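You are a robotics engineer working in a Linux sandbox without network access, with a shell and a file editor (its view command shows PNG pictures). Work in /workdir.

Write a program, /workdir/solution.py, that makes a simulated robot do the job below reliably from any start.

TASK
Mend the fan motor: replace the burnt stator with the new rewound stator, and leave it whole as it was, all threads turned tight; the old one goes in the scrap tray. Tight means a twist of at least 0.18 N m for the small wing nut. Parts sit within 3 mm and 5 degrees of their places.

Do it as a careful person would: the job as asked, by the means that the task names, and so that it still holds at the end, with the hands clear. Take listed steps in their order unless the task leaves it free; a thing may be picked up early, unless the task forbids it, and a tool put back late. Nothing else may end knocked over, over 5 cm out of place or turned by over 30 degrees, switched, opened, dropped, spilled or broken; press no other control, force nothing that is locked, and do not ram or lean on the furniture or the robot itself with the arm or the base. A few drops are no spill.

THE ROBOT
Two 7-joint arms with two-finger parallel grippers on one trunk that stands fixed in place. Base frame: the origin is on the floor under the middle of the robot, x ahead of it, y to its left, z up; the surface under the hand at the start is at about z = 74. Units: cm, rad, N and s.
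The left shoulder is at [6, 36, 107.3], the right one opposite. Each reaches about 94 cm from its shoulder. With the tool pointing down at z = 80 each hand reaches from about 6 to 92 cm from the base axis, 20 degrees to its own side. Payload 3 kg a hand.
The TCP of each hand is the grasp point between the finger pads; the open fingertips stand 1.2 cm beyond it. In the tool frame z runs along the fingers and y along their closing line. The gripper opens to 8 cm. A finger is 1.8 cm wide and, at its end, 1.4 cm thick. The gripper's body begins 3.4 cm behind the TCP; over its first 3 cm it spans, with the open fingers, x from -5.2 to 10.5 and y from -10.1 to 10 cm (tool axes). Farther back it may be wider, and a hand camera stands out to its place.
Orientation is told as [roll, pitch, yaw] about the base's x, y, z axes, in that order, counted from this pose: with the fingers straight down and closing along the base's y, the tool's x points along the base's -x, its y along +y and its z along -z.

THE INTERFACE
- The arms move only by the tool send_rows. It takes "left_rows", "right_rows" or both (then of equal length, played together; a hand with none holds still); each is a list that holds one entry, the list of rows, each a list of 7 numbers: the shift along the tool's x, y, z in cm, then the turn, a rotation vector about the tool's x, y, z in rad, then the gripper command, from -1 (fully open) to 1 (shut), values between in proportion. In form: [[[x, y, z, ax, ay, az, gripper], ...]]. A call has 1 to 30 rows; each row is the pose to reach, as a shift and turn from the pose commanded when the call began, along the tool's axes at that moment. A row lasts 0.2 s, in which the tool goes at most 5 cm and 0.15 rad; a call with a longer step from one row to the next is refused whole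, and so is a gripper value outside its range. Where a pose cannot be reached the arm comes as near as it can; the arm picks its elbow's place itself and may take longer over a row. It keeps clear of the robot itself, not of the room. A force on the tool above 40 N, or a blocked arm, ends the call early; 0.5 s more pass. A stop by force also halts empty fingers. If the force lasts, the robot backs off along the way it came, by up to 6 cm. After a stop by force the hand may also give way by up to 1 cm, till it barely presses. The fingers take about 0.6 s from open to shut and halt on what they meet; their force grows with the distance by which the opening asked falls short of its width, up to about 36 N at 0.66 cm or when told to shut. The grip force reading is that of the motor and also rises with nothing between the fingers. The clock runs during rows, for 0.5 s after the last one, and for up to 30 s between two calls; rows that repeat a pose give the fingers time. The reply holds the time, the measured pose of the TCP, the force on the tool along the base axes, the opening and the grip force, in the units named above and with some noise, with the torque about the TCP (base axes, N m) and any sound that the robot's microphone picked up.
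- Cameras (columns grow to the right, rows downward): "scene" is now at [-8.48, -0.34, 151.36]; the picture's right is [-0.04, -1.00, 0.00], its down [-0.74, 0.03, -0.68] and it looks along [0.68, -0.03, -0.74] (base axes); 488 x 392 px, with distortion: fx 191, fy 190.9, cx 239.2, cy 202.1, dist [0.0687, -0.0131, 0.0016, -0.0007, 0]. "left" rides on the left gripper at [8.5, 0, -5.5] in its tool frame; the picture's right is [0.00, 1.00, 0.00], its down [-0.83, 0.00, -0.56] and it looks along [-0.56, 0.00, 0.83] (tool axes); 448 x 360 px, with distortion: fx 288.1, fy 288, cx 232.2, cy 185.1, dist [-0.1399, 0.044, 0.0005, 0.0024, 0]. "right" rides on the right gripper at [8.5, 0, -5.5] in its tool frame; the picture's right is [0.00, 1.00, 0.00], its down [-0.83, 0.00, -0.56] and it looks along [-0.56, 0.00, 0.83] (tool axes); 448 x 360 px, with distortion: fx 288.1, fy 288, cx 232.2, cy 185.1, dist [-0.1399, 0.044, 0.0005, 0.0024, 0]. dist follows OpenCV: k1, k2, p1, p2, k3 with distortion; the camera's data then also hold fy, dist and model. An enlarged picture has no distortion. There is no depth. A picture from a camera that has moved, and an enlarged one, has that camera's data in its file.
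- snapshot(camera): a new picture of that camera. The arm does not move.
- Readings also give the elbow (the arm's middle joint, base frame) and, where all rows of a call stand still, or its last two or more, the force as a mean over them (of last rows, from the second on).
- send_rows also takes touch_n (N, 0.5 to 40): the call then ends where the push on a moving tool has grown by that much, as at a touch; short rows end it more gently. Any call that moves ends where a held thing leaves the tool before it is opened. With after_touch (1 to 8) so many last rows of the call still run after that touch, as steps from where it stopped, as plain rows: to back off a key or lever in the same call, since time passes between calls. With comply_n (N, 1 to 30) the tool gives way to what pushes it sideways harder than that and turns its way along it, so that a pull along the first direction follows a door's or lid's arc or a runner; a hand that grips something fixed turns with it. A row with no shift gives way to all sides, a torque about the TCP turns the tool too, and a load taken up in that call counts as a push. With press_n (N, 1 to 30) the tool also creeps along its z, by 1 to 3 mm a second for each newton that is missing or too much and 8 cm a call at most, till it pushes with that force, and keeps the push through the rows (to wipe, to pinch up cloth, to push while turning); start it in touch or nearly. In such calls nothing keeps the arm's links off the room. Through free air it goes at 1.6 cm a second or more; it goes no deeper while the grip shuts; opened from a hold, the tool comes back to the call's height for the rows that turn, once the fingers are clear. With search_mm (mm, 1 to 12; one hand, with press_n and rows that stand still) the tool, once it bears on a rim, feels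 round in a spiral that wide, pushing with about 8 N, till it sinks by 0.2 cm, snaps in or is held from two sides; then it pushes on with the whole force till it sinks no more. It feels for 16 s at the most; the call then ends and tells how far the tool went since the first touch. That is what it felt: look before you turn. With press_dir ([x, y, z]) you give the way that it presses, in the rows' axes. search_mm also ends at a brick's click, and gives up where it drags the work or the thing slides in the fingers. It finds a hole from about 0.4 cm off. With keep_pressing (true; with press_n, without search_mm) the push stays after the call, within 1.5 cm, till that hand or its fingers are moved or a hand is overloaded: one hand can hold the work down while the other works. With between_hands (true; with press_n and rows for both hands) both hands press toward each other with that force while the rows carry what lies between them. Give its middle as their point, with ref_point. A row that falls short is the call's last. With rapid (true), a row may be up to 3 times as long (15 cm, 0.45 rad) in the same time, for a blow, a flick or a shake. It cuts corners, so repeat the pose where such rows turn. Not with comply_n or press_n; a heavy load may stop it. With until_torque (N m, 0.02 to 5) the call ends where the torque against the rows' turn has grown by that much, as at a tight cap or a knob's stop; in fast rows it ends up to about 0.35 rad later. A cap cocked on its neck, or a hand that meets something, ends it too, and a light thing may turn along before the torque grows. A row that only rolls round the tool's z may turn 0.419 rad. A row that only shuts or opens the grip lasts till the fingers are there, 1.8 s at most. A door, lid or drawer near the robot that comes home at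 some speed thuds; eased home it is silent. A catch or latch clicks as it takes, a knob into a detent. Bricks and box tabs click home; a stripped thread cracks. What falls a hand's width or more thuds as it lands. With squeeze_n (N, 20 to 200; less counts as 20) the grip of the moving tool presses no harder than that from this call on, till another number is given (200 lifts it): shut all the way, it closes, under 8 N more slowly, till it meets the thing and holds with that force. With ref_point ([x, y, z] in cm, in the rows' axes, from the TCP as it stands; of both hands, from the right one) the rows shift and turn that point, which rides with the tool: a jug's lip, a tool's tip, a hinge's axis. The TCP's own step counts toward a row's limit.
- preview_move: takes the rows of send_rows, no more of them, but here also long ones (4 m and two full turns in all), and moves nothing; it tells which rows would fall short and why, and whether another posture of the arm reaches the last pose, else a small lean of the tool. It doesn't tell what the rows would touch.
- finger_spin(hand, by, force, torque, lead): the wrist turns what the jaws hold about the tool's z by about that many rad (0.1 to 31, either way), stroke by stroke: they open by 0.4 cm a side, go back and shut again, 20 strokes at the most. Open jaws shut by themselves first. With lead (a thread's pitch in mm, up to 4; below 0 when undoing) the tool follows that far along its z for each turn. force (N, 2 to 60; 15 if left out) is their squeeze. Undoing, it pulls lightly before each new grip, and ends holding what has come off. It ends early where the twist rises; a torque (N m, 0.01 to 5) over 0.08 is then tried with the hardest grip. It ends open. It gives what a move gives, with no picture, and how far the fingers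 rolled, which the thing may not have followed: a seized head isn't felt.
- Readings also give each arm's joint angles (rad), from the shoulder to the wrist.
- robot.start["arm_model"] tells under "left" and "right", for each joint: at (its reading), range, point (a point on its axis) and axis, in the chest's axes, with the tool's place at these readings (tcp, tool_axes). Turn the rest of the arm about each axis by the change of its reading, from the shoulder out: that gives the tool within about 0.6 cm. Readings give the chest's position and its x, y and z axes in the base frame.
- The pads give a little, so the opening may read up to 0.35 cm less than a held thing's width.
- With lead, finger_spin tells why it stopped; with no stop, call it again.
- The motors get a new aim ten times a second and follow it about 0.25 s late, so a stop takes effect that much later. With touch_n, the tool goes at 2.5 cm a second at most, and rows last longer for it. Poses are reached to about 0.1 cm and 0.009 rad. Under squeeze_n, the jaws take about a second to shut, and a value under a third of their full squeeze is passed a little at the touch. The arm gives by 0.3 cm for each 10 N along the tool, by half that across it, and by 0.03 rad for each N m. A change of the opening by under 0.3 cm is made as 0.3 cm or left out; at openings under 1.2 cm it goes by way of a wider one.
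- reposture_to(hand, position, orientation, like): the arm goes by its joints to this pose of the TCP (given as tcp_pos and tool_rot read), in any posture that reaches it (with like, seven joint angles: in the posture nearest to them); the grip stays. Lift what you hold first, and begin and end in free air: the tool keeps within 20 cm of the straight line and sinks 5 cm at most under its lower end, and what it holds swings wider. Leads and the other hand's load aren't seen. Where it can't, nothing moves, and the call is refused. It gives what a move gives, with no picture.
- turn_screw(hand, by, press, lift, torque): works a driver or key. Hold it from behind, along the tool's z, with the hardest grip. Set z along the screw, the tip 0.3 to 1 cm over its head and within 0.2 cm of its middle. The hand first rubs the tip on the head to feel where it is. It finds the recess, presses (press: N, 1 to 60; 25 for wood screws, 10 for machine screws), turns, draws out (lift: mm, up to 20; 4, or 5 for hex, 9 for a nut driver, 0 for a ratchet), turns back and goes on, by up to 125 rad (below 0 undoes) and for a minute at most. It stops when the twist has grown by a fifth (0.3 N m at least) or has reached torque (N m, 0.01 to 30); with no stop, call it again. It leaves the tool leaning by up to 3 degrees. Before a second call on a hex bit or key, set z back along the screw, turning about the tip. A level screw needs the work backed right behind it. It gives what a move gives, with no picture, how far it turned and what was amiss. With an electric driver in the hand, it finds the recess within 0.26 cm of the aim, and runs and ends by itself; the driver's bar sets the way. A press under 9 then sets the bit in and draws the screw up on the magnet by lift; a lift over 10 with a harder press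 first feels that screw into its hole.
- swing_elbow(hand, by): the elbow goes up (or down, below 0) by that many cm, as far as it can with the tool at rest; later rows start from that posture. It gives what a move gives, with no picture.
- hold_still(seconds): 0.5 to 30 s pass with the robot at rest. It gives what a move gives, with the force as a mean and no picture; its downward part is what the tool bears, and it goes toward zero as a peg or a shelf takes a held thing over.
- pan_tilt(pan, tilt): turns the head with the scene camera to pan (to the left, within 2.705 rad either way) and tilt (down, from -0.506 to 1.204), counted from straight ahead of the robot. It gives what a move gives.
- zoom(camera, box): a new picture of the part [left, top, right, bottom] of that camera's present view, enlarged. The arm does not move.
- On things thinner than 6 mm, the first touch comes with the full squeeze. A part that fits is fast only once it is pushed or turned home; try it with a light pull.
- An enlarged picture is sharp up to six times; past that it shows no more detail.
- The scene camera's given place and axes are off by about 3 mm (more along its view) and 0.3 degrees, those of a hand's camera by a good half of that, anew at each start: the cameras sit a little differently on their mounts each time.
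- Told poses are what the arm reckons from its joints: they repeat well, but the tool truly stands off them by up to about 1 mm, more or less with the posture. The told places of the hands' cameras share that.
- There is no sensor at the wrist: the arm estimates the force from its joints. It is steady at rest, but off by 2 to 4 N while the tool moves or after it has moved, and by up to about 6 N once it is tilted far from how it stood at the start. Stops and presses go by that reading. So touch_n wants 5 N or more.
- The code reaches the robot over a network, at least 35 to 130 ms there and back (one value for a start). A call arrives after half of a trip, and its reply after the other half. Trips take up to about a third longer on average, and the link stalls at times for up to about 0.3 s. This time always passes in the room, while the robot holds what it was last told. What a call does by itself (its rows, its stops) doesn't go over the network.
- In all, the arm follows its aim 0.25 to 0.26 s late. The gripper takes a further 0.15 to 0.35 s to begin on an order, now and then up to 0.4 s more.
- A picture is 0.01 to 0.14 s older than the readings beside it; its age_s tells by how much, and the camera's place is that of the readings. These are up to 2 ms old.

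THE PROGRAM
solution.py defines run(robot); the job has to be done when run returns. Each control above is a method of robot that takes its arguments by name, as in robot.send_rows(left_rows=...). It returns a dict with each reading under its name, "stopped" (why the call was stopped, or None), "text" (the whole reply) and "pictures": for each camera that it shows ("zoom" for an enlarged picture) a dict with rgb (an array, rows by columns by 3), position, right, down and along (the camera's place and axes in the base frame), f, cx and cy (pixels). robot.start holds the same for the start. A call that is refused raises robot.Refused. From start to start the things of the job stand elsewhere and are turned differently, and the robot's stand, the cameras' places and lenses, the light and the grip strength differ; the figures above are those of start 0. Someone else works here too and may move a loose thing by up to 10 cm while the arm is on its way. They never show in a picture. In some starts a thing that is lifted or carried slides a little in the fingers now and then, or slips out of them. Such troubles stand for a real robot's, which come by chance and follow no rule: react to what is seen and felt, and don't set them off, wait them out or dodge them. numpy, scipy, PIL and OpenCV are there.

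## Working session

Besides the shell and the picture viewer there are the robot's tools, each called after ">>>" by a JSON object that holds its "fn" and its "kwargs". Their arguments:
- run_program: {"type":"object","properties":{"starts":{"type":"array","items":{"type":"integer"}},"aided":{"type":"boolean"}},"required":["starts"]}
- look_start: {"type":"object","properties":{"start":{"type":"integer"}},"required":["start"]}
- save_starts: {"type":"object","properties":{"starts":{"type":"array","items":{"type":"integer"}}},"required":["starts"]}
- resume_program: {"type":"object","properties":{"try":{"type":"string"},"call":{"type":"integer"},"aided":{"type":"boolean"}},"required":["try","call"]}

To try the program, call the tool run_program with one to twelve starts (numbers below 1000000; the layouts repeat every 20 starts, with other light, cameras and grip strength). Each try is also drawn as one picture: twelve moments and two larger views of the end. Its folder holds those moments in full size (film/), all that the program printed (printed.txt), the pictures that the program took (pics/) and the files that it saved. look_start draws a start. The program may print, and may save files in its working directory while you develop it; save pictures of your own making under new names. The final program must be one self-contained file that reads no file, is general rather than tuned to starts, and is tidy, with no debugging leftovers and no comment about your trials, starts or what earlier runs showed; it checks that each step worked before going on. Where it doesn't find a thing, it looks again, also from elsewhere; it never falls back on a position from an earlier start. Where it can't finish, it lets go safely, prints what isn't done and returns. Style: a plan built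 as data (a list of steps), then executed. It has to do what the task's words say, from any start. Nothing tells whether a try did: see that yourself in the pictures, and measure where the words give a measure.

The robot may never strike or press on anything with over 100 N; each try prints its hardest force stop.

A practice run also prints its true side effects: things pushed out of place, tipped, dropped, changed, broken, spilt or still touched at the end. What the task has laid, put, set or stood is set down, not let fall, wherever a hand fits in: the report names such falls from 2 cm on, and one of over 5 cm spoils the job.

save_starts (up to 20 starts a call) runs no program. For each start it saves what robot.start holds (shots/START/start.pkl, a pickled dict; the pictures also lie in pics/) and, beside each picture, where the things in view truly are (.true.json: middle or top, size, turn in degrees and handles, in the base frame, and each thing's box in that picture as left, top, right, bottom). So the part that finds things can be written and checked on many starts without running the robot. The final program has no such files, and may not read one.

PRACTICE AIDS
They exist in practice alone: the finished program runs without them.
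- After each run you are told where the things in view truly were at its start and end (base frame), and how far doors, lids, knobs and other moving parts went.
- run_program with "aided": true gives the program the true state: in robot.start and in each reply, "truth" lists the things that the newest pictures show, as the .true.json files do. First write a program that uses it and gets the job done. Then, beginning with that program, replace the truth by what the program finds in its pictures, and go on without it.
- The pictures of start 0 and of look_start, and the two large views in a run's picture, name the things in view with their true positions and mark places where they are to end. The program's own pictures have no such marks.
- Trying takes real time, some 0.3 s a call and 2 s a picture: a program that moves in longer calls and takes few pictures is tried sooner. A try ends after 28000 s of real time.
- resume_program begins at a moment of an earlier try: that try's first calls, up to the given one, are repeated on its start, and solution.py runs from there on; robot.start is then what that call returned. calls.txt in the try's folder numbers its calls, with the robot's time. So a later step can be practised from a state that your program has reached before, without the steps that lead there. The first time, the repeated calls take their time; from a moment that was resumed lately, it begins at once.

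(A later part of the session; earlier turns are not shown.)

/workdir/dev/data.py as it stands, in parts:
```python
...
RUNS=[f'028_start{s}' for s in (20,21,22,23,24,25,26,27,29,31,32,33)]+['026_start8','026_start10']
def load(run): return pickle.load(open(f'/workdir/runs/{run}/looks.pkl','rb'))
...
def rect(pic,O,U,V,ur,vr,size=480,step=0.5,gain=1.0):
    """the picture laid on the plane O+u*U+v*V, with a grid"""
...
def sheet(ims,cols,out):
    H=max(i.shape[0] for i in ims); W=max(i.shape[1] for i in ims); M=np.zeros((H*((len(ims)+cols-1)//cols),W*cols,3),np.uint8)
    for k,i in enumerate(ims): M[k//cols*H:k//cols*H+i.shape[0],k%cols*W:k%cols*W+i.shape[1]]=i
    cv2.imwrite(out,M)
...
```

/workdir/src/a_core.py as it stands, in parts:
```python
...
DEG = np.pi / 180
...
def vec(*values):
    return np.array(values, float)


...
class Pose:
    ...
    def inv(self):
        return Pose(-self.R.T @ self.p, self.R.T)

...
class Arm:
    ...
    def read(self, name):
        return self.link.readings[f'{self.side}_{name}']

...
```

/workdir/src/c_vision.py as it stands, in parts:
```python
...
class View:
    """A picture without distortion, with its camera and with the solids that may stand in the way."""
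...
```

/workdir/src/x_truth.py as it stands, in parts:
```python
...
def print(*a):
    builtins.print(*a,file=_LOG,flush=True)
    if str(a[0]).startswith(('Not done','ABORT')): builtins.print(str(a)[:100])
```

```bash
cd /workdir; sed -n 330,644p src/d_job.py
```

```text
        if not nut.mounted:
            return self.take_off(name)
        arm, middle = self.nut_hand(nut)
        self.see_nut(arm, nut, middle)
        for _ in range(3):
            turns = max(np.ceil(THREAD - self.turns[name]), 1)
            self.crank(arm, nut, middle, 2 * np.pi * turns + (middle + 70 * DEG - nut.pose.yaw) % np.pi)
            height = self.see_nut(arm, nut, middle)
            yaw = wrap(nut.pose.yaw + 90 * DEG, middle, np.pi)
            if height > NUT_FREE - 0.2 and abs(yaw - middle) < 60 * DEG:
                self.grasp(arm, nut, nut.pose.inv() @ hand_pose(nut.pose @ nut.shape.grip, yaw))
                self.lift(arm)
                return self.lay_aside(arm)
        raise Trouble(f'the {name} does not come up its stud')

    def pulling_hands(self, bearing):
        """The arm and the pose that pull the bearing, and the pose in which the other arm holds the stator down."""
        stator = self.things['burnt stator']
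        terrain = self.terrain(0.6, [bearing, stator, self.housing])
        for arm in self.arms:
            yaw = self.housing.pose.yaw + arm.sign * 90 * DEG
            pull = hand_pose(bearing.pose.p + up(1.05), yaw, LEAN)
            push = hand_pose(stator.pose.p + up(CORE_TOP + 1.5) - 4.25 * toward(yaw), yaw, -40 * DEG)
            room = terrain.overlap(np.vstack([pull @ hand_points(bearing.shape.opening), push @ hand_points(0)])) < 0
            if room and self.reaches(arm, [pull.moved(up(8)), pull]) and self.reaches(self.other(arm), [push.moved(up(8)), push]):
                return arm, pull, push
        raise Trouble('there is no room for both hands at the bearing')

    def pull_off(self, name):
        """Draws the bearing up the shaft while the other hand holds the stator down."""
        bearing = self.things[name]
        if not bearing.mounted:
            return self.take_off(name)
        arm, pull, push = self.pulling_hands(bearing)
        helper, away = self.other(arm), up(0.8) - toward(pull.yaw)
        self.travel(helper, push.moved(12 * away + up(4)), 0)
        helper.home, home = helper.pose, helper.home
        try:
            before = bearing.pose.p
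            self.look_down_on(arm, bearing, bearing.pose.inv() @ pull)
            pull, push = pull.moved(bearing.pose.p - before), push.moved(level(bearing.pose.p - before))
            arm.go(pull.moved(up(2.5)), 1.5)
            helper.follow([push.moved(4 * away + up(0.8)), push.moved(up(0.8))], 1.5)
            helper.go(push.moved(up(-0.8)), 0.3, touch_n=6)
            self.grasp(arm, bearing, bearing.pose.inv() @ pull)
            self.draw_up(arm, bearing)
        finally:
            helper.home = home
            helper.follow([helper.pose.moved(up(0.8)), helper.pose.moved(12 * away + up(1.5))], 2.0)
        self.lay_aside(arm)

    def slide(self, arm, bearing, poses, **options):
        """Moves the bearing along the shaft, and sees how far it has followed the fingers."""
        arm.load = None
        try:
            stopped = arm.follow(poses, 0.4, 0.145, 3.0, **options)
        except Trouble:
            stopped = True
        if self.grips_now(arm, bearing):
            bearing.pose = upright((arm.pose @ arm.hold.inv()).p, bearing.pose.yaw)
        if not self.measure(arm, bearing, sliding=True):
            raise Trouble('the bearing is not seen on the shaft')
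        arm.hold = bearing.pose.inv() @ arm.pose
        return stopped

    def grips_now(self, arm, thing):
        return abs(arm.width - thing.shape.grip_width) < 0.3

    def regrip(self, arm, bearing, height):
        arm.ease()
        arm.set_fingers(bearing.shape.opening)
        self.grasp_at(arm, bearing, hand_pose(bearing.pose.p + up(height), arm.pose.yaw, LEAN))

    def draw_up(self, arm, bearing):
        """Pulls in short strokes. Where the fingers slip, takes a new hold and twists as it pulls."""
        top, axis, yaw, twist = self.housing.pose.p[2] + bearing.shape.entry, level(arm.pose.p), arm.pose.yaw, 0
        for _ in range(30):
            start, before = hand_pose(axis + up(arm.pose.p[2]), yaw, LEAN), bearing.pose.p[2]
            rows = range(1, 25 if twist else 13)
            self.slide(arm, bearing, [start.moved(up(1.2 * k / len(rows))).turned(twist * np.sin(k * np.pi / 2)) for k in rows])
            if self.grips_now(arm, bearing) and bearing.pose.p[2] > top + 0.2:
                arm.load, bearing.mounted = bearing, False
                return
            if not self.grips_now(arm, bearing) or arm.hold.p[2] > 1.55:
                twist = 8 * DEG if bearing.pose.p[2] < before + 0.5 else twist
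                self.regrip(arm, bearing, 1.05)
        raise Trouble('the bearing does not come off')

    def scrap(self, name):
        stator, tray = self.things[name], self.things['tray']

        def in_tray(_):
            return [(0.0, upright(tray.pose.p + up(0.4), turn * DEG)) for turn in range(0, 360, 15)]

        arm, hold, target = self.choose(stator, in_tray(stator))
        self.travel(arm, (target @ hold).moved(up(11)))
        if not self.measure(arm, tray):
            self.find(tray)
        arm, hold, target = self.approach(stator, in_tray)
        self.grasp(arm, stator, hold)
        self.lift(arm)
        self.set_down(arm, target)
        if not self.measure(arm, tray) or norm(level(stator.pose.p - tray.pose.p)) > 4.5:
            raise Trouble('the burnt stator is not in the tray')

    # ---- steps of building it up

    def see_seat(self, arm, thing, pose):
        """Measures the housing and the shaft with the hand turned as it will be for fitting the thing."""
        self.travel(arm, Pose(level(pose.p) + up(self.housing.pose.p[2] + 21), pose.R))
        if not self.measure(arm, self.housing):
            raise Trouble('the housing is not seen')
        if thing.kind not in ('stator', 'nut') and not self.measure(arm, self.things['rewound stator']):
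            raise Trouble('the shaft is not seen')

    def seat_of(self, thing, yaw):
        """The thing's place as the shaft stands now."""
        place = self.place_of(thing)
        axis = place.p if thing.kind in ('stator', 'nut') else self.things['rewound stator'].pose @ up(SHAFT_TOP)
        return upright(level(axis) + up(place.p[2]), place.yaw if thing.kind in ('cover', 'capacitor') else yaw)

    def line_up(self, arm, seat, height):
        """Holds the load upright and right over its seat."""
        for _ in range(3):
            goal = Pose(level(seat.p) + up(height), seat.R) @ arm.hold
            arm.go(goal, 1.0)
            arm.settle(goal)
            self.measure_load(arm)
            if norm(level(arm.load.pose.p - seat.p)) < 0.06 and arm.load.pose.gap(seat)[1] < 0.7 * DEG:
                return

    def lower_onto(self, arm, seat, depth):
        """Lowers the load to that height over its seat, feeling for the way in where it meets a rim."""
        for newtons in (10, 12, 16, None):
            short = (arm.pose @ arm.hold.inv()).p[2] - seat.p[2] - depth
            arm.shift(up(-short - 0.25), 0.35, touch_n=7)
            if (arm.pose @ arm.hold.inv()).p[2] < seat.p[2] + depth + 0.2:
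                return
            if newtons:
                arm.press(newtons, 3, search_mm=3)
                self.measure_load(arm)
        raise Trouble(f'the {arm.load.name} does not go home')

    def bring_over_seat(self, thing):
        arm, hold, target = self.choose(thing, self.seats(thing))
        self.see_seat(arm, thing, target @ hold)
        arm, hold, target = self.approach(thing, self.seats)
        self.grasp(arm, thing, hold)
        self.lift(arm)
        seat = self.seat_of(thing, target.yaw)
        height = self.housing.pose.p[2] + thing.shape.entry + 0.5
        self.travel(arm, Pose(level(seat.p) + up(height + 0.7), seat.R) @ arm.hold)
        self.line_up(arm, seat, height)
        thing.mounted = True
        return arm, seat

    def check_seated(self, thing):
        place = self.place_of(thing)
        if abs(thing.pose.p[2] - place.p[2]) > 0.25 or norm(level(thing.pose.p - place.p)) > 0.4:
            raise Trouble(f'the {thing.name} does not sit in its place')

    def fit(self, name):
        thing = self.things[name]
        arm, seat = self.bring_over_seat(thing)
        self.lower_onto(arm, seat, 0)
        if not self.release(arm):
            raise Trouble(f'the {name} is not seen in the motor')
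        self.check_seated(thing)

    def start_bearing(self, bearing):
        """Gets the bearing onto the end of the shaft, or a new hold on it where it is on already."""
        if bearing.mounted:
            arm, hold, _ = self.approach(bearing, self.seats)
            self.grasp(arm, bearing, hold)
            return arm
        arm, _ = self.bring_over_seat(bearing)
        top = self.housing.pose.p[2] + bearing.shape.entry
        arm.shift(up(-1.3), 0.25, touch_n=7)
        if (arm.pose @ arm.hold.inv()).p[2] > top - 0.25:
            arm.press(12, 3, search_mm=3)
        self.measure_load(arm)
        if bearing.pose.p[2] > top - 0.25:
            raise Trouble('the bearing does not start on the shaft')
        return arm

    def push_on(self, name):
        """Fits the bearing, which drags on the shaft all the way down."""
        bearing = self.things[name]
        arm = self.start_bearing(bearing)
        seat, axis = self.place_of(bearing).p[2], level(arm.pose.p)
        for _ in range(16):
            before = bearing.pose.p[2]
            goal = Pose(axis + up(arm.pose.p[2] - min(before - seat + 0.7, 1.4)), arm.pose.R)
            stopped = self.slide(arm, bearing, [goal], touch_n=float(np.clip(28 - arm.force[2], 8, 28)))
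            if bearing.pose.p[2] < seat + 0.2 and (stopped or bearing.pose.p[2] > before - 0.1):
                break
            if not self.grips_now(arm, bearing) or arm.hold.p[2] < 1.2:
                self.regrip(arm, bearing, bearing.shape.grip[2])
        arm.ease()
        arm.load = bearing
        if not self.release(arm):
            raise Trouble('the bearing is not seen on the shaft')
        self.check_seated(bearing)

    def screw_on(self, name):
        """Puts the nut on and runs it down to just above the cover."""
        nut = self.things[name]
        arm, middle = self.nut_hand(nut)
        if not nut.mounted:
            self.start_nut(arm, nut, middle)
        if self.turns[name] > 1:
            if abs(self.see_nut(arm, nut, middle) - NUT_FREE) > 0.2:
                raise Trouble(f'the {name} does not sit on its stud')
            self.crank(arm, nut, middle, -2 * np.pi * (self.turns[name] - 0.5))
        self.wrench(name, -2 * np.pi * max(self.turns[name] - 0.03, 0.02), 25 * DEG, 0.2)

    def start_nut(self, arm, nut, middle):
        place, yaw = self.place_of(nut), middle - 55 * DEG

        def on_stud(_):
            return [(0.0, upright(place.p + up(NUT_FREE - NUT_SEAT), yaw + turn * DEG)) for turn in (-90, 90)]

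        for turn in (45, -55):
            self.travel(arm, hand_pose(place.p + up(6.2), middle + turn * DEG), nut.shape.opening)
            self.eyes.stud(arm, self, nut)
        for _ in range(4):
            ways = [(arm, hold) for hold in self.grips(nut)]
            _, hold, target = self.choose(nut, on_stud(nut), ways)
            if self.look_down_on(arm, nut, hold):
                break
        self.grasp(arm, nut, hold)
        self.lift(arm)
        seat = upright(self.place_of(nut).p + up(NUT_FREE - NUT_SEAT), target.yaw)
        height = self.housing.pose.p[2] + STUD_TOP + 0.5
        self.travel(arm, Pose(level(seat.p) + up(height + 0.7), seat.R) @ arm.hold)
        self.eyes.stud(arm, self, nut)
        self.line_up(arm, seat, height)
        nut.mounted = True
        self.lower_onto(arm, seat, 0.1)
        self.release(arm)

    def tighten(self, name):
        if not self.wrench(name, -6 * np.pi, 6 * DEG, 0.3):
            raise Trouble(f'the {name} does not come tight')

    def clear_hands(self):
        for arm in self.arms:
            self.rest(arm)

    def let_go(self, arm):
        """Opens the fingers a little and draws the hand up."""
        if arm.load:
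            arm.load.pose, arm.load = arm.pose @ arm.hold.inv(), None
        arm.ease()
        arm.set_fingers(min(arm.width + 1.5, 8))
        arm.shift(up(3))

    def recover(self):
        """Gets the hands free and clear after a mishap, and finds what was dropped."""
        for arm in self.arms:
            thing = arm.load
            if thing and not self.grips_now(arm, thing):
                self.let_go(arm)
                self.find(thing)
            elif thing and not (thing.mounted and thing.kind == 'bearing' and thing.pose.p[2] < self.housing.pose.p[2] + 14.4):
                thing.pose = arm.pose @ arm.hold.inv()
                self.lift(arm)
                self.lay_aside(arm)
            elif arm.pose.gap(arm.home)[0] > 3:
                self.let_go(arm)


PLAN = [
    (Job.survey,),
    (Job.take_off, 'capacitor'),
    *[(Job.slacken, nut) for nut in NUTS[::-1]],
    *[(Job.unscrew, nut) for nut in NUTS],
    (Job.take_off, 'cover'),
    (Job.take_off, 'thrust ring'),
    (Job.pull_off, 'bearing'),
    (Job.scrap, 'burnt stator'),
    (Job.fit, 'rewound stator'),
    (Job.push_on, 'bearing'),
    (Job.fit, 'thrust ring'),
    (Job.fit, 'cover'),
    *[(Job.screw_on, nut) for nut in NUTS[::-1]],
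    *[(Job.tighten, nut) for nut in NUTS + NUTS[::-1]],
    (Job.fit, 'capacitor'),
    (Job.clear_hands,),
]


def title(step):
    return ' '.join([step[0].__name__.replace('_', ' '), *step[1:]])


def attempt(job, step, tries=5):
    for number in range(tries):
        try:
            if number:
                job.recover()
            step[0](job, *step[1:])
            return True
        except Trouble as trouble:
            print(f'{title(step)}: {trouble}')
    return False


def run(robot):
    job = Job(robot)
    for number, step in enumerate(PLAN):
        if not attempt(job, step):
            print('Not done: ' + '; '.join(title(step) for step in PLAN[number:]))
            return
        print(f'done: {title(step)}')
```

```bash
cd /workdir; cat src/x_truth.py; cat dev/data.py; cat dev/build.sh; cat dev/looks.py; cat dev/lg.sh
```

```text
# ---- development only: perception from the truth, recording pictures
import pickle
NAMES={'housing':'motor housing','capacitor':'clip-on capacitor','cover':'top cover','thrust ring':'thrust ring','bearing':'upper bearing','burnt stator':'burnt stator','rewound stator':'rewound stator','tray':'scrap tray','block':'stator rest block','leaflet':'motor leaflet'}
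LOOKS=[]; SEEN={}
def project(pic, P):
    P = np.atleast_2d(np.asarray(P, float)) - pic['position']
    x = P @ pic['right'] / (P @ pic['along']); y = P @ pic['down'] / (P @ pic['along'])
    if pic.get('dist') is not None:
        k1, k2, p1, p2, k3 = pic['dist']; r2 = x*x+y*y
        f = 1 + k1*r2 + k2*r2**2 + k3*r2**3
        x, y = x*f + 2*p1*x*y + p2*(r2+2*x*x), y*f + p1*(r2+2*y*y) + 2*p2*x*y
    return np.stack([pic['cx'] + pic['f']*x, pic['cy'] + pic.get('fy', pic['f'])*y], -1)
def true_pose(truth,thing):
    c=[t for t in truth if t['name']==NAMES.get(thing.name,'small wing nut')]
    if not c: return None,None
    t=min(c,key=lambda t:norm(vec(*t['centre'])-thing.pose.p))
    p=vec(*t['centre']); yaw=(t['yaw']+90)*DEG
    h={'housing':6.0,'stator':5.85,'bearing':.55,'ring':.35,'cover':2.5,'capacitor':2.6,'nut':.9,'tray':1.5,'block':1.3,'leaflet':13.3}[thing.kind]
    p[2]=(p[2]+np.mean(t['foot_top_z']))/2-h
    if thing.kind=='cover': p-=0.93*toward(yaw)
    if thing.kind=='capacitor': yaw-=np.pi/2; p-=1.72*toward(yaw)
    if thing.kind=='nut': yaw=wrap(yaw-np.pi/2,thing.pose.yaw,np.pi)
    if thing.kind=='leaflet': p-=9.65*toward(yaw)
    return upright(p,yaw),t
class Eyes:
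    def __init__(s,link,arms):
        s.link=link; s.mount={}; s.arms=arms
        for a in arms:
            pic=link.readings['pictures'][a.side]
            s.mount[a.side]=(a.pose.inv()@Pose(pic['position'],np.array([pic['right'],pic['down'],pic['along']]).T),pic)
    def zoom(s,a,P,rad,tag,thing=None,things=()):
        m,pic=s.mount[a.side]; M=a.pose@m
        cam=dict(pic,position=M.p,right=M.R[:,0],down=M.R[:,1],along=M.R[:,2])
        u,v=project(cam,P)[0]; H,W=pic['rgb'].shape[:2]
        h=np.clip(pic['f']*rad/norm(P-M.p),H/12,H/2); k=h*W/H
        u=np.clip(u,k,W-k); v=np.clip(v,h,H-h)
        rep=s.link.call('zoom',camera=a.side,box=[float(b) for b in (u-k,v-h,u+k,v+h)])
        LOOKS.append(dict(tag=tag,hand=a.side,pic=rep['pictures']['zoom'],p=a.pose.p,R=a.pose.R,width=a.width,truth=rep.get('truth'),clock=s.link.readings['clock'],name=thing and thing.name,things={t.name:(t.kind,t.pose.p,t.pose.R,t.mounted) for t in things}))
        for t in rep['truth']:
            if 'nut' in t['name']: continue
            o=SEEN.get(t['name']); SEEN[t['name']]=t
            if o and norm(vec(*o.get('centre',o.get('top')))-t.get('centre',t.get('top')))>0.6 and (not thing or NAMES.get(thing.name)!=t['name']): print('   MOVED',s.link.readings['clock'],t['name'],o.get('centre'),'->',t.get('centre'),t.get('tilt'))
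        return rep['truth']
    def calibrate(s,a):
        for y in (-4.9,4.9): s.zoom(a,a.pose@vec(0.9,y,-0.2),2.2,'finger')
    def on_bench(s,p,r): return p[0]-r>s.edge
    def measure(s,a,thing,things,held=False,spun=False,sliding=False):
        mid={'housing':6,'stator':5,'cover':3.5,'capacitor':2,'tray':1}.get(thing.kind,0.7)
        T=s.zoom(a,thing.pose@(up(mid)+(CAN/2.5 if thing.kind=='capacitor' else 0)),thing.shape.size,'held' if held else 'sliding' if sliding else 'look',thing,things)
        if thing.kind=='stator' and not held: s.zoom(a,thing.pose@up(SHAFT_TOP),1.6,'shaft',thing,things)
        pose,t=true_pose(T,thing)
        if pose is None: print('   unseen',thing.name); return None
        d=pose.p-thing.pose.p
        print(f"   see {s.link.readings['clock']} {a.side[0]} {'held ' if held else ''}{thing.name} {np.round(pose.p,2)} yaw {pose.yaw/DEG:.0f} tilt {t['tilt']} d={np.round(d,2)} w={a.width} F={a.force}")
        if t['tilt']>25 or norm(d)>3: return None
        return pose
    def stud(s,a,job,nut):
        T=s.zoom(a,job.place_of(nut).p+up(1.0),2.3,'stud',job.housing,job.things.values())
        pose,t=true_pose(T,job.housing)
        if pose: job.housing.pose=pose
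    def search(s,job,thing):
        for a in s.arms: job.rest(a)
        rep=s.link.call('snapshot',camera='scene'); LOOKS.append(dict(tag='search',pic=rep['pictures']['scene'],truth=rep['truth']))
        a=s.arms[int(thing.pose.p[1]<0)]
        job.travel(a,hand_pose(level(thing.pose.p)+up(97),a.sign*90*DEG,34*DEG),8)
        T=s.zoom(a,level(thing.pose.p)+up(74),30,'search',thing,job.things.values())
        others=[t.pose.p for t in job.things.values() if t is not thing and t.kind=='nut']
        T=[t for t in rep['truth']+T if 'nut' not in t['name'] or all(norm(o-t['centre'])>1.5 for o in others)]
        pose,t=true_pose(T,thing); print('   FOUND',t)
        if pose is None: return False
        s.zoom(a,vec(*t['centre']),thing.shape.size*1.3,'found',thing,job.things.values())
        if t['tilt']>25: raise SystemError('tipped')
        thing.pose=pose; thing.mounted=norm(level(pose.p-job.place_of(thing).p))<0.5 if thing.name in job.places else False
        return True
    def survey(s,job):
        T0=s.link.robot.start['truth']
        for a in s.arms: a.go(a.pose.moved(up(max(0,102-a.pose.p[2])))); job.rest(a)
        rep=s.link.call('snapshot',camera='scene'); LOOKS.append(dict(tag='scene',pic=rep['pictures']['scene'],truth=rep['truth']))
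        T=T0+rep['truth']
        for t in T: SEEN[t['name']]=t
        def add(name,kind,T,pose=None,mounted=False):
            th=Thing(name,kind,pose or Pose(),mounted)
            if pose is None: th.pose=true_pose(T,th)[0]
            if th.pose is not None: job.things[name]=th
        for n,k in (('housing','housing'),('tray','tray'),('block','block'),('leaflet','leaflet'),('rewound stator','stator')): add(n,k,T)
        H=job.housing.pose; s.edge=H.p[0]-23.5
        pic=rep['pictures']['scene']; uv=project(pic,[H.p+vec(x,y,0) for x in(-25,25) for y in (-45,45)])
        lo,hi=uv.min(0),uv.max(0); c=(lo+hi)/2; k=max((hi-lo)[0]/2,(hi-lo)[1]/2*488/392); box=[max(c[0]-k,0),max(c[1]-k*392/488,0),min(c[0]+k,488),min(c[1]+k*392/488,392)]
        rep=s.link.call('zoom',camera='scene',box=[float(b) for b in box]); LOOKS.append(dict(tag='scenezoom',pic=rep['pictures']['zoom'],truth=rep['truth']))
        add('cover','cover',T,H@upright(up(5.2)),True); add('capacitor','capacitor',T,H@upright(up(10.2),240*DEG),True)
        add('burnt stator','stator',T,H@upright(up(3)),True); add('bearing','bearing',T,H@upright(up(7.2)),True); add('thrust ring','ring',T,H@upright(up(8.3)),True)
        for n,a in zip(('first','second','third'),STUD_ANGLES): add(n+' nut','nut',T,H@upright(8*toward(a)+up(8.5),90*DEG),True)
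        a=s.arms[0]
        job.travel(a,hand_pose(H.p+vec(0,2,24),90*DEG,LEAN))
        s.zoom(a,H.p+up(8),11,'survey',job.housing,job.things.values())
        s.zoom(a,H.p+up(8),30,'survey',job.housing,job.things.values())
_send=Arm.send
def send(self,poses,**o):
    try: return _send(self,poses,**o)
    finally:
        r=self.link.readings
        if o or r['stopped']: print(f"      {r['clock']} {self.side[0]} {list(o.items())[:1]} p={self.pose.p} yaw={self.pose.yaw/DEG:.1f} F={self.force} Tz={self.read('ft_torque')[2]} w={self.width}",(r['stopped'] or '')[:110])
Arm.send=send
_call=Link.call; NC=[0]
def call(self,name,**k):
    NC[0]+=1; r=_call(self,name,**k)
    if name=='preview_move' and 'every row' not in r['text']: print('      PREVIEW',r['text'][:150])
    return r
Link.call=call
_wrench=Job.wrench
TW=[]
def twist(self):
    r=self.link.readings; n=[t for t in r.get('truth',[]) if 'nut' in t['name'] and norm(self.pose.p-t['centre'])<4]
    TW.append(f"{self.pose.yaw/DEG:.0f}/{(n[0]['yaw']+90) if n else np.nan:.0f}:{self.read('ft_torque')[2]:.2f}"+(f"w{self.width}" if 0.6<self.width<4 else ''))
    return self.read('ft_torque')[2]
Arm.twist=property(twist)
def wrench(self,*a):
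    try: return _wrench(self,*a)
    finally:
        c=[(t['name'][:9],t['centre'],t['yaw'],t['tilt']) for t in self.link.readings.get('truth',[]) if t['name'] in('top cover',)]
        print('   WRENCH',a[0],round(self.turns[a[0]],2),' '.join(TW),c); TW.clear()
Job.wrench=wrench
_choose=Job.choose
def choose(self,thing,targets,ways=None):
    a,h,t=_choose(self,thing,targets,ways)
    print(f"   choose {thing.name} {a.side} yaw {(thing.pose@h).yaw/DEG:.0f} -> {np.round(t.p-level(self.housing.pose.p),1)} yaw {(t@h).yaw/DEG:.0f}")
    return a,h,t
Job.choose=choose
STATE=None
def state(job): return dict(things={n:(t.kind,t.pose.p,t.pose.R,t.mounted) for n,t in job.things.items()},places={n:(p.p,p.R) for n,p in job.places.items()},job={k:(dict(v) if isinstance(v,dict) else v) for k,v in vars(job).items() if k in('turns','table')},eyes=pickle.dumps({k:v for k,v in vars(job.eyes).items() if k in('edge',)}),opening=[a.opening for a in job.arms],calls=NC[0])
def run(robot):
    STATES={}; SEEN.clear(); begin=0
    if STATE and 'left' not in robot.start.get('pictures',{}) or STATE and 'right' not in robot.start['pictures']:
        robot.start['pictures']={h:robot.snapshot(camera=h)['pictures'][h] for h in('left','right','scene')}
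    job=Job(robot)
    if STATE:
        begin=STATE['step']; job.things={n:Thing(n,k,Pose(p,R),m) for n,(k,p,R,m) in STATE['things'].items()}; job.places={n:Pose(*v) for n,v in STATE['places'].items()}
        vars(job).update(STATE['job']); vars(job.eyes).update(pickle.loads(STATE['eyes']))
        for a,o in zip(job.arms,STATE['opening']): a.opening=o
    try:
        for number,step in list(enumerate(PLAN))[begin:]:
            STATES[number]=dict(state(job),step=number)
            if not attempt(job,step): print('Not done: '+title(step)); break
            print(f"done: {number} {title(step)} t={job.link.readings['clock']} calls={NC[0]}")
    except SystemError as e: print('ABORT',e)
    finally: pickle.dump(dict(looks=LOOKS,start=robot.start),open('looks.pkl','wb')); pickle.dump(STATES,open('states.pkl','wb'))
import builtins
_LOG=open('log.txt','w')
def print(*a):
    builtins.print(*a,file=_LOG,flush=True)
    if str(a[0]).startswith(('Not done','ABORT')): builtins.print(str(a)[:100])
"""recorded looks with true poses"""
import sys,pickle,numpy as np,cv2,os
sys.path.insert(0,'/workdir')
_src=''.join(open(f'/workdir/src/{n}.py').read() for n in ('a_core','b_shapes','c_vision') if os.path.exists(f'/workdir/src/{n}.py'))
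exec(compile(_src,'src','exec'))
NAMES={'housing':'motor housing','capacitor':'clip-on capacitor','cover':'top cover','thrust ring':'thrust ring','bearing':'upper bearing','burnt stator':'burnt stator','rewound stator':'rewound stator','tray':'scrap tray','block':'stator rest block','leaflet':'motor leaflet'}
RUNS=[f'028_start{s}' for s in (20,21,22,23,24,25,26,27,29,31,32,33)]+['026_start8','026_start10']
def load(run): return pickle.load(open(f'/workdir/runs/{run}/looks.pkl','rb'))
def true_pose(truth,name,kind,near):
    c=[t for t in truth if t['name']==NAMES.get(name,'small wing nut')]
    if not c: return None,None
    t=min(c,key=lambda t:norm(vec(*t['centre'])-near.p))
    p=vec(*t['centre']); yaw=(t['yaw']+90)*DEG
    h={'housing':6.0,'stator':5.85,'bearing':.55,'ring':.35,'cover':2.5,'capacitor':2.6,'nut':.9,'tray':1.5,'block':1.3,'leaflet':13.3}[kind]
    p[2]=(p[2]+np.mean(t['foot_top_z']))/2-h
    if kind=='cover': p-=0.93*toward(yaw)
    if kind=='capacitor': yaw-=np.pi/2; p-=1.72*toward(yaw)
    if kind=='nut': yaw=wrap(yaw-np.pi/2,near.yaw,np.pi)
    if kind=='leaflet': p-=9.65*toward(yaw)
    return upright(p,yaw),t
def truth_of(l,name=None):
    name=name or l['name']; k,p,R,m=l['things'][name]
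    return true_pose(l['truth'],name,k,Pose(p,R))
def proj(pic,P):
    Q=P-pic['position']; z=Q@pic['along']
    return np.stack([pic['cx']+pic['f']*(Q@pic['right'])/z,pic['cy']+pic['f']*(Q@pic['down'])/z],-1)
def rect(pic,O,U,V,ur,vr,size=480,step=0.5,gain=1.0):
    """the picture laid on the plane O+u*U+v*V, with a grid"""
    k=size/(ur[1]-ur[0]); u=np.arange(size)/k+ur[0]; v=vr[1]-np.arange(int((vr[1]-vr[0])*k))/k
    uv=proj(pic,O+u[None,:,None]*U+v[:,None,None]*V).astype(np.float32)
    im=cv2.remap(np.ascontiguousarray(pic['rgb'][...,::-1]),uv[...,0],uv[...,1],cv2.INTER_CUBIC); im=np.clip(im*float(gain),0,255).astype(np.uint8)
    for a in np.arange(np.ceil(ur[0]/step),ur[1]/step)*step:
        cv2.putText(im,f'{a:g}',(int((a-ur[0])*k)-6,im.shape[0]-3),0,0.33,(0,255,255))
        for b in np.arange(np.ceil(vr[0]/step),vr[1]/step)*step:
            cv2.drawMarker(im,(int((a-ur[0])*k),int((vr[1]-b)*k)),(0,255,255),cv2.MARKER_CROSS,3); cv2.putText(im,f'{b:g}',(0,int((vr[1]-b)*k)+4),0,0.33,(0,255,255))
    return im
def sheet(ims,cols,out):
    H=max(i.shape[0] for i in ims); W=max(i.shape[1] for i in ims); M=np.zeros((H*((len(ims)+cols-1)//cols),W*cols,3),np.uint8)
    for k,i in enumerate(ims): M[k//cols*H:k//cols*H+i.shape[0],k%cols*W:k%cols*W+i.shape[1]]=i
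    cv2.imwrite(out,M)
def screens_of(l,name):
    S=[(Pose(l['p'],l['R']),finger_solids(l['width']))]
    for n,(k,p,R,m) in l['things'].items():
        if n!=name and k in OUTLINES and len(OUTLINES[k].solids): S.append((Pose(p,R),OUTLINES[k].solids))
    return S
def overlay(view,outline,pose,label='',sc=1.0,gain=1.3,col=(0,255,0)):
    im=cv2.resize(np.clip(view.rgb[...,::-1]*gain,0,255).astype(np.uint8),None,fx=sc,fy=sc,interpolation=cv2.INTER_CUBIC if sc>1 else cv2.INTER_AREA).copy()
    if pose is not None:
        for u,v in view.edges(outline,pose)[1]: cv2.circle(im,(int(((u+.5)*sc-.5)*8),int(((v+.5)*sc-.5)*8)),7,col,-1,cv2.LINE_AA,3)
    cv2.putText(im,label,(3,14),0,0.45,(0,255,255),1); return im
#!/bin/sh
cd /workdir
case "$1" in
 truth) cat src/a_core.py src/b_shapes.py src/d_job.py src/x_truth.py > solution.py;;
 check) cat src/a_core.py src/b_shapes.py src/c_vision.py src/d_job.py src/x_check.py > solution.py;;
 final) cat src/a_core.py src/b_shapes.py src/c_vision.py src/d_job.py > solution.py;;
esac
"""looks.py run [list | out.png cols scale idx...]"""
import sys,pickle,numpy as np,cv2
D=pickle.load(open(f'/workdir/runs/{sys.argv[1]}/looks.pkl','rb')); L=D['looks']
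if sys.argv[2]=='list':
    last=None; out=[]
    for i,l in enumerate(L):
        k=f"{l['tag']}:{(l.get('name') or '')[:9]}:{l.get('hand','s')[0]}"
        if k!=last: out.append(f'{i}={k}')
        last=k
    print(' '.join(out))
else:
    cols,sc=int(sys.argv[3]),float(sys.argv[4]); ims=[]
    for i in map(int,sys.argv[5:]):
        im=cv2.resize(np.ascontiguousarray(L[i]['pic']['rgb'][...,::-1]),(int(448*sc),int(360*sc)),interpolation=cv2.INTER_AREA)
        cv2.putText(im,f"{i} {L[i]['tag']} {L[i].get('name')}",(3,14),0,0.45,(0,255,255),1); ims.append(im)
    while len(ims)%cols: ims.append(ims[0]*0)
    cv2.imwrite(sys.argv[2],np.vstack([np.hstack(ims[k:k+cols]) for k in range(0,len(ims),cols)]))
#!/bin/sh
# lg.sh run from-pattern lines [width]
grep -v PREVIEW /workdir/runs/$1/log.txt | sed -e 's/  */ /g' -e 's/stopped in row/row/' -e 's/ hand): the force on the tool/)/' -e 's/changed by as much.*/touch/' -e 's/passed its limit at \([0-9]* N\).*/LIMIT \1/' -e "s/\[('\([a-z_]*\)', \([0-9.]*\))\]/\1=\2/" | awk -v p="$2" '$0~p{q=1} q' | head -$3 | cut -c1-${4:-140}
```

```bash
cd /workdir; python3 dev/looks.py 028_start20 list | cut -c1-3000; python3 dev/looks.py 028_start20 /tmp/f.png 4 0.9 0 1 2 3; ls /tmp/*.py 2>/dev/null | head -30
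```

```text
0=finger::l 2=finger::r 4=scene::s 5=scenezoom::s 6=survey:housing:l 8=look:capacitor:l 9=held:capacitor:l 11=look:capacitor:l 12=look:second nu:l 13=look:first nut:r 14=look:third nut:r 17=held:third nut:r 19=look:third nut:r 20=look:first nut:r 22=held:first nut:r 24=look:first nut:r 25=look:second nu:l 27=held:second nu:l 29=look:second nu:l 30=look:cover:r 31=held:cover:r 33=look:cover:r 34=look:thrust ri:l 35=held:thrust ri:l 37=look:thrust ri:l 38=look:bearing:l 39=sliding:bearing:l 46=held:bearing:l 47=look:bearing:l 48=look:tray:r 49=look:burnt sta:r 50=shaft:burnt sta:r 51=held:burnt sta:r 53=look:burnt sta:r 54=shaft:burnt sta:r 55=look:tray:r 56=look:housing:l 57=look:rewound s:l 58=shaft:rewound s:l 59=held:rewound s:l 61=look:rewound s:l 62=shaft:rewound s:l 63=look:housing:l 64=look:rewound s:l 65=shaft:rewound s:l 66=look:bearing:l 67=held:bearing:l 72=sliding:bearing:l 79=look:bearing:l 80=look:housing:l 81=look:rewound s:l 82=shaft:rewound s:l 83=look:thrust ri:l 84=held:thrust ri:l 86=look:thrust ri:l 87=look:housing:r 88=look:rewound s:r 89=shaft:rewound s:r 90=look:cover:r 91=held:cover:r 95=look:cover:r 96=stud:housing:l 98=look:second nu:l 99=held:second nu:l 100=stud:housing:l 101=held:second nu:l 104=look:second nu:l 107=stud:housing:r 109=look:first nut:r 110=held:first nut:r 111=stud:housing:r 112=held:first nut:r 114=look:first nut:r 117=stud:housing:r 119=look:third nut:r 120=held:third nut:r 121=stud:housing:r 122=held:third nut:r 123=look:third nut:r 127=look:first nut:r 128=look:second nu:l 130=look:first nut:r 131=look:third nut:r 132=look:housing:l 133=look:rewound s:l 134=shaft:rewound s:l 135=look:capacitor:l 136=held:capacitor:l 140=look:capacitor:l
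/tmp/t.py
/tmp/t1.py
/tmp/t2.py
/tmp/t3.py
```

View /tmp/f.png

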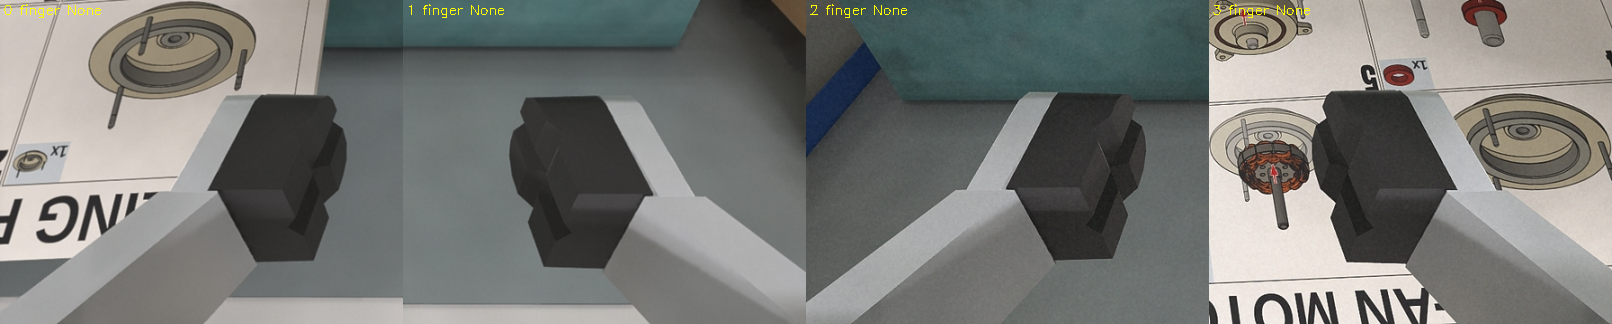

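```bash
cd /workdir; cat /tmp/t3.py | head -60; cat > /tmp/f1.py <<'E'
exec(open('/workdir/dev/data.py').read())
ims=[]
for run in RUNS[:2]:
    L=load(run)['looks']
    for i in (0,1,2,3):
        l=L[i]; pic=l['pic']; v=View(pic)
        M=Pose((8.5,0,-5.5),np.array([[0,1,0],[-0.83,0,-0.56],[-0.56,0,0.83]]).T)
        T=Pose(l['p'],l['R'])
        m=T.inv()@v.pose
        print(np.round(m.p,3),np.round(m.R.T,4).tolist(),l['width'],pic['f'])
        s=-1 if i%2==0 else 1
        ims.append(rect(pic,T@vec(0.88,0,0),T.R[:,1]*s,T.R[:,2],(2.8,6.0),(-2,1.6),size=400,gain=1.5))
sheet(ims,4,'/tmp/f.png')
E
python3 /tmp/f1.py
```

```text
exec(open('/workdir/dev/data.py').read())
ims=[]
for r in RUNS[:2]:
  L=load(r)['looks']
  for k in (0,2):
    T=Pose(L[k]['p'],L[k]['R']); V=[View(L[k+j]['pic']) for j in (0,1)]
    s,Q=locate(V,OUTLINES['fingers'],T,Spread(0.5,0.4,0.01,0)); print(round(s,2),np.round((T.inv()@Q).p,2))
    ims+=[overlay(v,OUTLINES['fingers'],Q,f'{s:.2f}',0.85) for v in V]
sheet(ims,4,'/tmp/a.png')
[ 8.47  0.07 -5.49] [[-0.0001, 1.0, -0.0006], [-0.8274, -0.0004, -0.5615], [-0.5615, 0.0004, 0.8274]] 8.0 723.2
[ 8.47  0.07 -5.49] [[0.0, 1.0, -0.0005], [-0.8274, -0.0003, -0.5616], [-0.5616, 0.0004, 0.8274]] 8.0 745.8
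[ 8.441  0.05  -5.443] [[0.0006, 1.0, 0.0003], [-0.8265, 0.0008, -0.5631], [-0.5631, 0.0001, 0.8265]] 8.0 720.6
[ 8.441  0.05  -5.443] [[0.0007, 1.0, 0.0003], [-0.8265, 0.0008, -0.5631], [-0.5631, 0.0002, 0.8265]] 8.0 743.3
[ 8.42  0.01 -5.51] [[-0.002, 1.0, -0.0001], [-0.8268, -0.0017, -0.5623], [-0.5623, -0.001, 0.8268]] 8.0 721.7
[ 8.42  0.01 -5.51] [[-0.002, 1.0, -0.0001], [-0.8269, -0.0017, -0.5623], [-0.5623, -0.001, 0.8269]] 8.0 747.3
[ 8.419 -0.037 -5.497] [[-0.001, 1.0, 0.0003], [-0.8271, -0.0006, -0.5619], [-0.5619, -0.0008, 0.8271]] 8.0 721.0
[ 8.419 -0.037 -5.497] [[-0.001, 1.0, 0.0003], [-0.8271, -0.0006, -0.5619], [-0.5619, -0.0008, 0.8271]] 8.0 748.3
```

View /tmp/f.png

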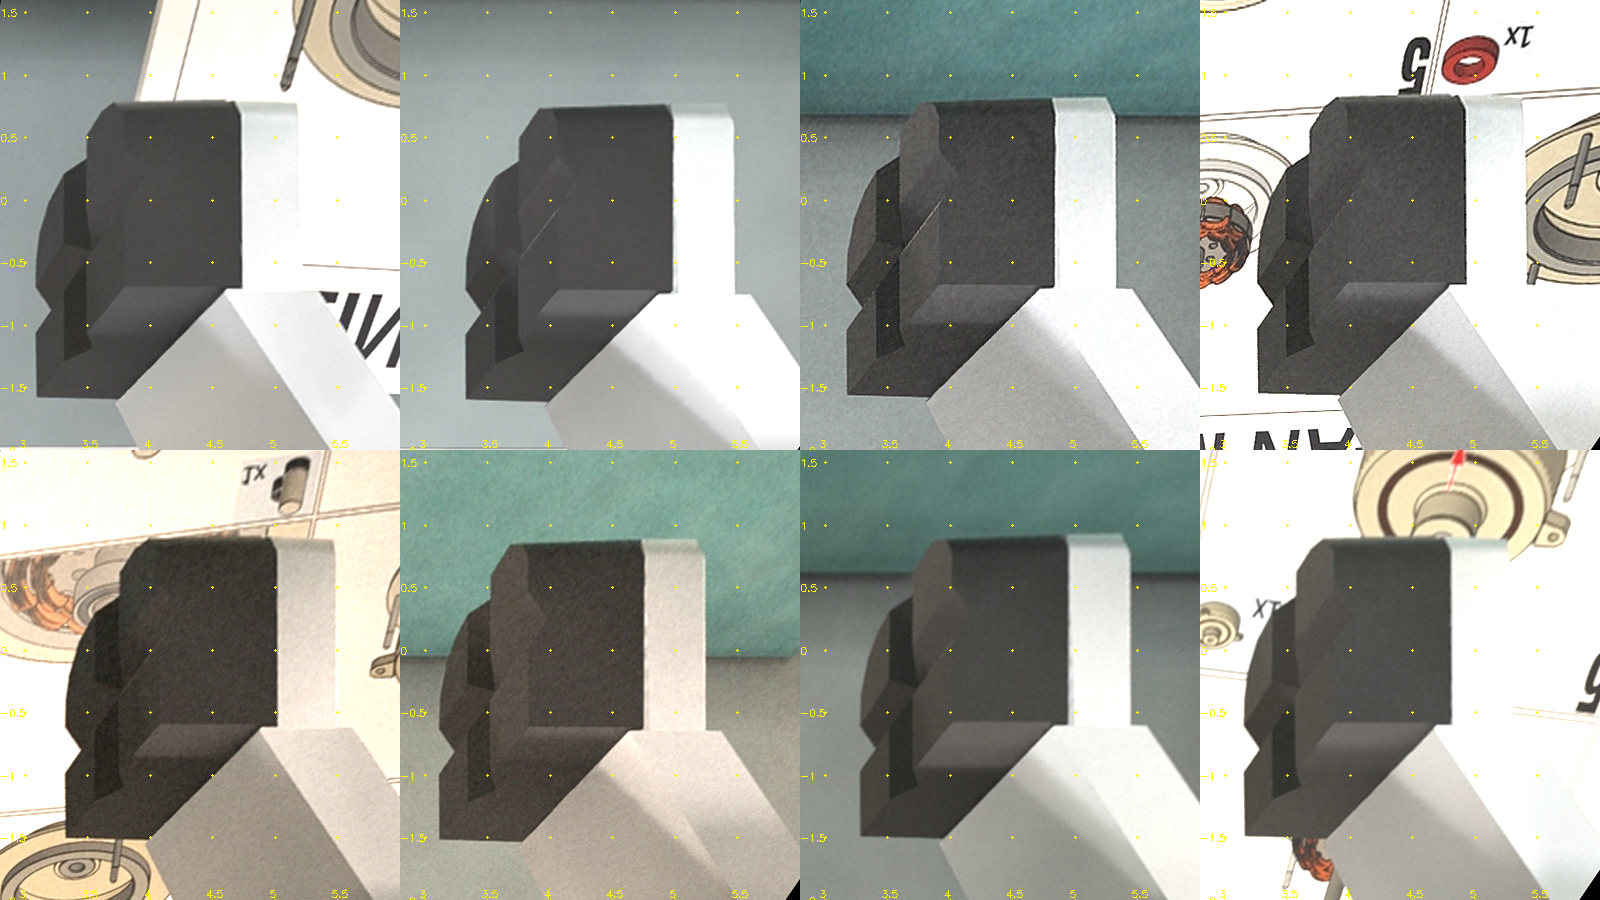

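```bash
cd /workdir; cat > /tmp/f2.py <<'E'
exec(open('/workdir/dev/data.py').read())
L=load(RUNS[0])['looks']
for i,l in enumerate(L):
    if l.get('hand')=='left' and i<90:
        v=View(l['pic']); T=Pose(l['p'],l['R']); m=T.inv()@v.pose
        print(i,l['tag'],l['clock'],np.round(l['p'],1),round(T.yaw/DEG),np.round(m.p-(8.5,0,-5.5),3),np.round(T.R@(m.p-(8.5,0,-5.5)),3),l['pic'].get('age_s'))
print(L[0]['pic'].keys())
E
python3 /tmp/f2.py; grep -n -m3 -A3 zoom runs/028_start20/calls.txt | cut -c1-250
```

```text
0 finger 0.0 [ 59.4  22.8 110. ] 0 [-0.03  0.07  0.01] [ 0.03  0.07 -0.01] 0.051
1 finger 0.0 [ 59.4  22.8 110. ] 0 [-0.03  0.07  0.01] [ 0.03  0.07 -0.01] 0.025
6 survey 14.2 [48.5 -3.  98. ] 90 [-0.047  0.033 -0.06 ] [-0.032  0.075  0.009] 0.047
7 survey 14.2 [48.5 -3.  98. ] 90 [-0.054  0.033 -0.067] [-0.032  0.085  0.009] 0.034
8 look 26.1 [47.  -7.7 94.1] -120 [ 0.085 -0.084  0.014] [-0.03   0.116 -0.014] 0.046
9 held 36.6 [46.9 -7.7 92.9] -120 [ 0.085 -0.035 -0.01 ] [0.012 0.091 0.011] 0.033
10 held 42.2 [35.4  9.4 78.8] -90 [0.103 0.03  0.032] [ 0.03   0.103 -0.031] 0.032
11 look 48.2 [35.3  9.4 84. ] -90 [0.063 0.002 0.021] [ 0.002  0.063 -0.021] 0.048
12 look 50.5 [44.6  1.9 88.7] -115 [ 0.096 -0.018  0.057] [ 0.024  0.095 -0.057] 0.039
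25 look 233.4 [44.5  1.9 88.7] -60 [0.079 0.054 0.03 ] [ 0.007  0.096 -0.03 ] 0.051
26 look 255.9 [44.5  2.  88.7] -60 [0.055 0.077 0.027] [ 0.038  0.086 -0.027] 0.027
27 held 266.2 [44.3  1.8 86.6] -91 [0.058 0.003 0.015] [ 0.004  0.058 -0.015] 0.051
28 held 271.2 [35.6 17.4 77.5] -91 [0.083 0.028 0.007] [ 0.029  0.083 -0.007] 0.027
29 look 276.6 [35.5 17.5 80.5] -91 [ 0.058  0.023 -0.005] [0.024 0.058 0.005] 0.042
34 look 318.4 [48.6 -5.  92.5] 90 [-0.035 -0.002 -0.043] [0.002 0.055 0.006] 0.043
35 held 327.8 [48.4 -5.  91.1] 91 [-0.05  -0.054 -0.069] [0.053 0.084 0.013] 0.037
36 held 334.0 [33.5 22.5 77.1] 91 [-0.059 -0.019 -0.032] [ 0.018  0.065 -0.019] 0.043
37 look 339.5 [33.5 22.5 82. ] 91 [-0.022 -0.004 -0.027] [0.004 0.034 0.004] 0.049
38 look 355.0 [48.4 -5.1 92. ] 90 [-0.032  0.014 -0.046] [-0.014  0.055  0.009] 0.022
39 sliding 371.9 [48.5 -5.1 83.2] 90 [-0.024 -0.035 -0.026] [0.035 0.035 0.001] 0.036
40 sliding 375.2 [48.5 -5.  84.8] 90 [-0.073 -0.052  0.008] [ 0.052  0.046 -0.057] 0.021
41 sliding 378.3 [48.5 -5.  85.8] 90 [-0.055 -0.017 -0.037] [ 0.016  0.065 -0.013] 0.039
42 sliding 381.5 [48.5 -5.  87. ] 91 [-0.03  -0.002 -0.047] [0.002 0.055 0.012] 0.034
43 sliding 384.6 [48.5 -4.9 88.2] 90 [-0.033 -0.021 -0.003] [ 0.021  0.026 -0.021] 0.052
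44 sliding 387.8 [48.5 -5.  89.5] 90 [ 0.002 -0.021 -0.009] [0.021 0.005 0.008] 0.036
45 sliding 390.9 [48.5 -5.  90.7] 91 [-0.047 -0.013 -0.03 ] [ 0.012  0.054 -0.012] 0.021
46 held 405.0 [31.5 27.6 76.7] 91 [-0.007 -0.04  -0.013] [0.04  0.015 0.004] 0.034
47 look 410.5 [31.4 27.4 82. ] 91 [-0.047 -0.028 -0.058] [0.028 0.074 0.008] 0.043
56 look 451.9 [48.5 -5.  95. ] -34 [ 0.007  0.043 -0.004] [0.018 0.04  0.004] 0.044
57 look 456.4 [65.9 24.3 92.4] -30 [-0.007  0.013  0.027] [ 0.013  0.008 -0.027] 0.029
58 shaft 456.4 [65.9 24.3 92.4] -30 [0.016 0.034 0.027] [ 0.003  0.038 -0.027] 0.026
59 held 466.3 [65.9 24.3 89.4] -30 [ 0.049  0.033 -0.009] [-0.025  0.053  0.008] 0.027
60 held 475.6 [48.5 -4.7 91.6] -33 [ 0.079  0.064 -0.008] [-0.031  0.097  0.007] 0.03
61 look 481.9 [48.4 -4.6 93.8] -33 [0.032 0.069 0.   ] [ 0.011  0.075 -0.   ] 0.05
62 shaft 481.9 [48.4 -4.6 93.8] -33 [0.029 0.047 0.   ] [ 0.001  0.055 -0.   ] 0.047
63 look 490.5 [48.4 -4.8 94.9] 89 [-0.048 -0.044 -0.03 ] [ 0.045  0.055 -0.013] 0.037
64 look 490.5 [48.4 -4.8 94.9] 89 [-0.041 -0.034 -0.023] [ 0.035  0.045 -0.013] 0.034
65 shaft 490.5 [48.4 -4.8 94.9] 89 [-0.041 -0.044 -0.023] [ 0.045  0.045 -0.013] 0.03
66 look 495.7 [31.5 27.4 82.2] 90 [-0.052 -0.016 -0.068] [0.016 0.085 0.011] 0.022
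67 held 504.7 [31.5 27.5 78.6] 90 [-0.031 -0.012 -0.019] [ 0.012  0.035 -0.009] 0.033
68 held 513.6 [48.5 -4.8 90.8] 89 [-0.027 -0.024 -0.021] [ 0.024  0.034 -0.003] 0.05
69 held 517.9 [48.6 -4.7 90.7] 89 [-0.055 -0.023 -0.021] [ 0.024  0.054 -0.023] 0.048
70 held 522.1 [48.5 -4.7 90.7] 89 [-0.069 -0.023 -0.035] [ 0.024  0.074 -0.023] 0.034
71 held 524.0 [48.5 -4.8 89.9] 89 [-0.048 -0.024 -0.056] [0.024 0.074 0.007] 0.044
72 sliding 525.6 [48.5 -4.8 89.3] 89 [-0.057 -0.025 -0.019] [ 0.026  0.053 -0.026] 0.038
73 sliding 527.1 [48.5 -4.8 87.9] 89 [-0.108 -0.047  0.003] [ 0.049  0.073 -0.078] 0.022
74 sliding 528.7 [48.5 -4.8 86.4] 89 [-0.051 -0.037 -0.053] [0.039 0.073 0.002] 0.04
75 sliding 530.2 [48.5 -4.8 85. ] 89 [-0.058 -0.027 -0.046] [ 0.029  0.073 -0.008] 0.024
76 sliding 531.8 [48.5 -4.8 83.7] 89 [-0.065 -0.017 -0.039] [ 0.019  0.073 -0.018] 0.051
77 sliding 533.4 [48.5 -4.7 82.4] 89 [-0.048 -0.057 -0.015] [ 0.058  0.043 -0.023] 0.025
78 sliding 540.7 [48.5 -4.8 82.8] 89 [-0.052 -0.022 -0.068] [0.024 0.085 0.011] 0.028
79 look 545.4 [48.4 -4.7 92.6] 89 [-0.02  -0.02  -0.059] [0.021 0.055 0.028] 0.05
80 look 546.8 [48.5 -4.9 95.1] 90 [-0.048 -0.016 -0.044] [ 0.016  0.065 -0.002] 0.041
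81 look 546.8 [48.5 -4.9 95.1] 90 [-0.055 -0.026 -0.037] [ 0.026  0.065 -0.012] 0.038
82 shaft 546.8 [48.5 -4.9 95.1] 90 [-0.055 -0.026 -0.037] [ 0.026  0.065 -0.012] 0.034
83 look 551.4 [33.5 22.  81.8] 90 [-0.026 -0.043 -0.024] [ 0.043  0.036 -0.001] 0.026
84 held 559.6 [33.6 22.2 78.5] 90 [-0.051 -0.017 -0.042] [ 0.018  0.066 -0.007] 0.023
85 held 567.9 [48.6 -4.8 90.8] 90 [-0.03   0.012 -0.034] [-0.013  0.046  0.003] 0.03
86 look 576.0 [48.5 -4.9 92.4] 90 [-0.006  0.014 -0.087] [-0.015  0.065  0.057] 0.023
dict_keys(['position', 'right', 'down', 'along', 'f', 'cx', 'cy', 'age_s', 'rgb'])
1:1 0.1 s zoom
2:2 0.2 s zoom
3:3 0.4 s zoom
4-4 0.5 s zoom
5-5 1.3 s send_rows
6-6 4.8 s send_rows
```

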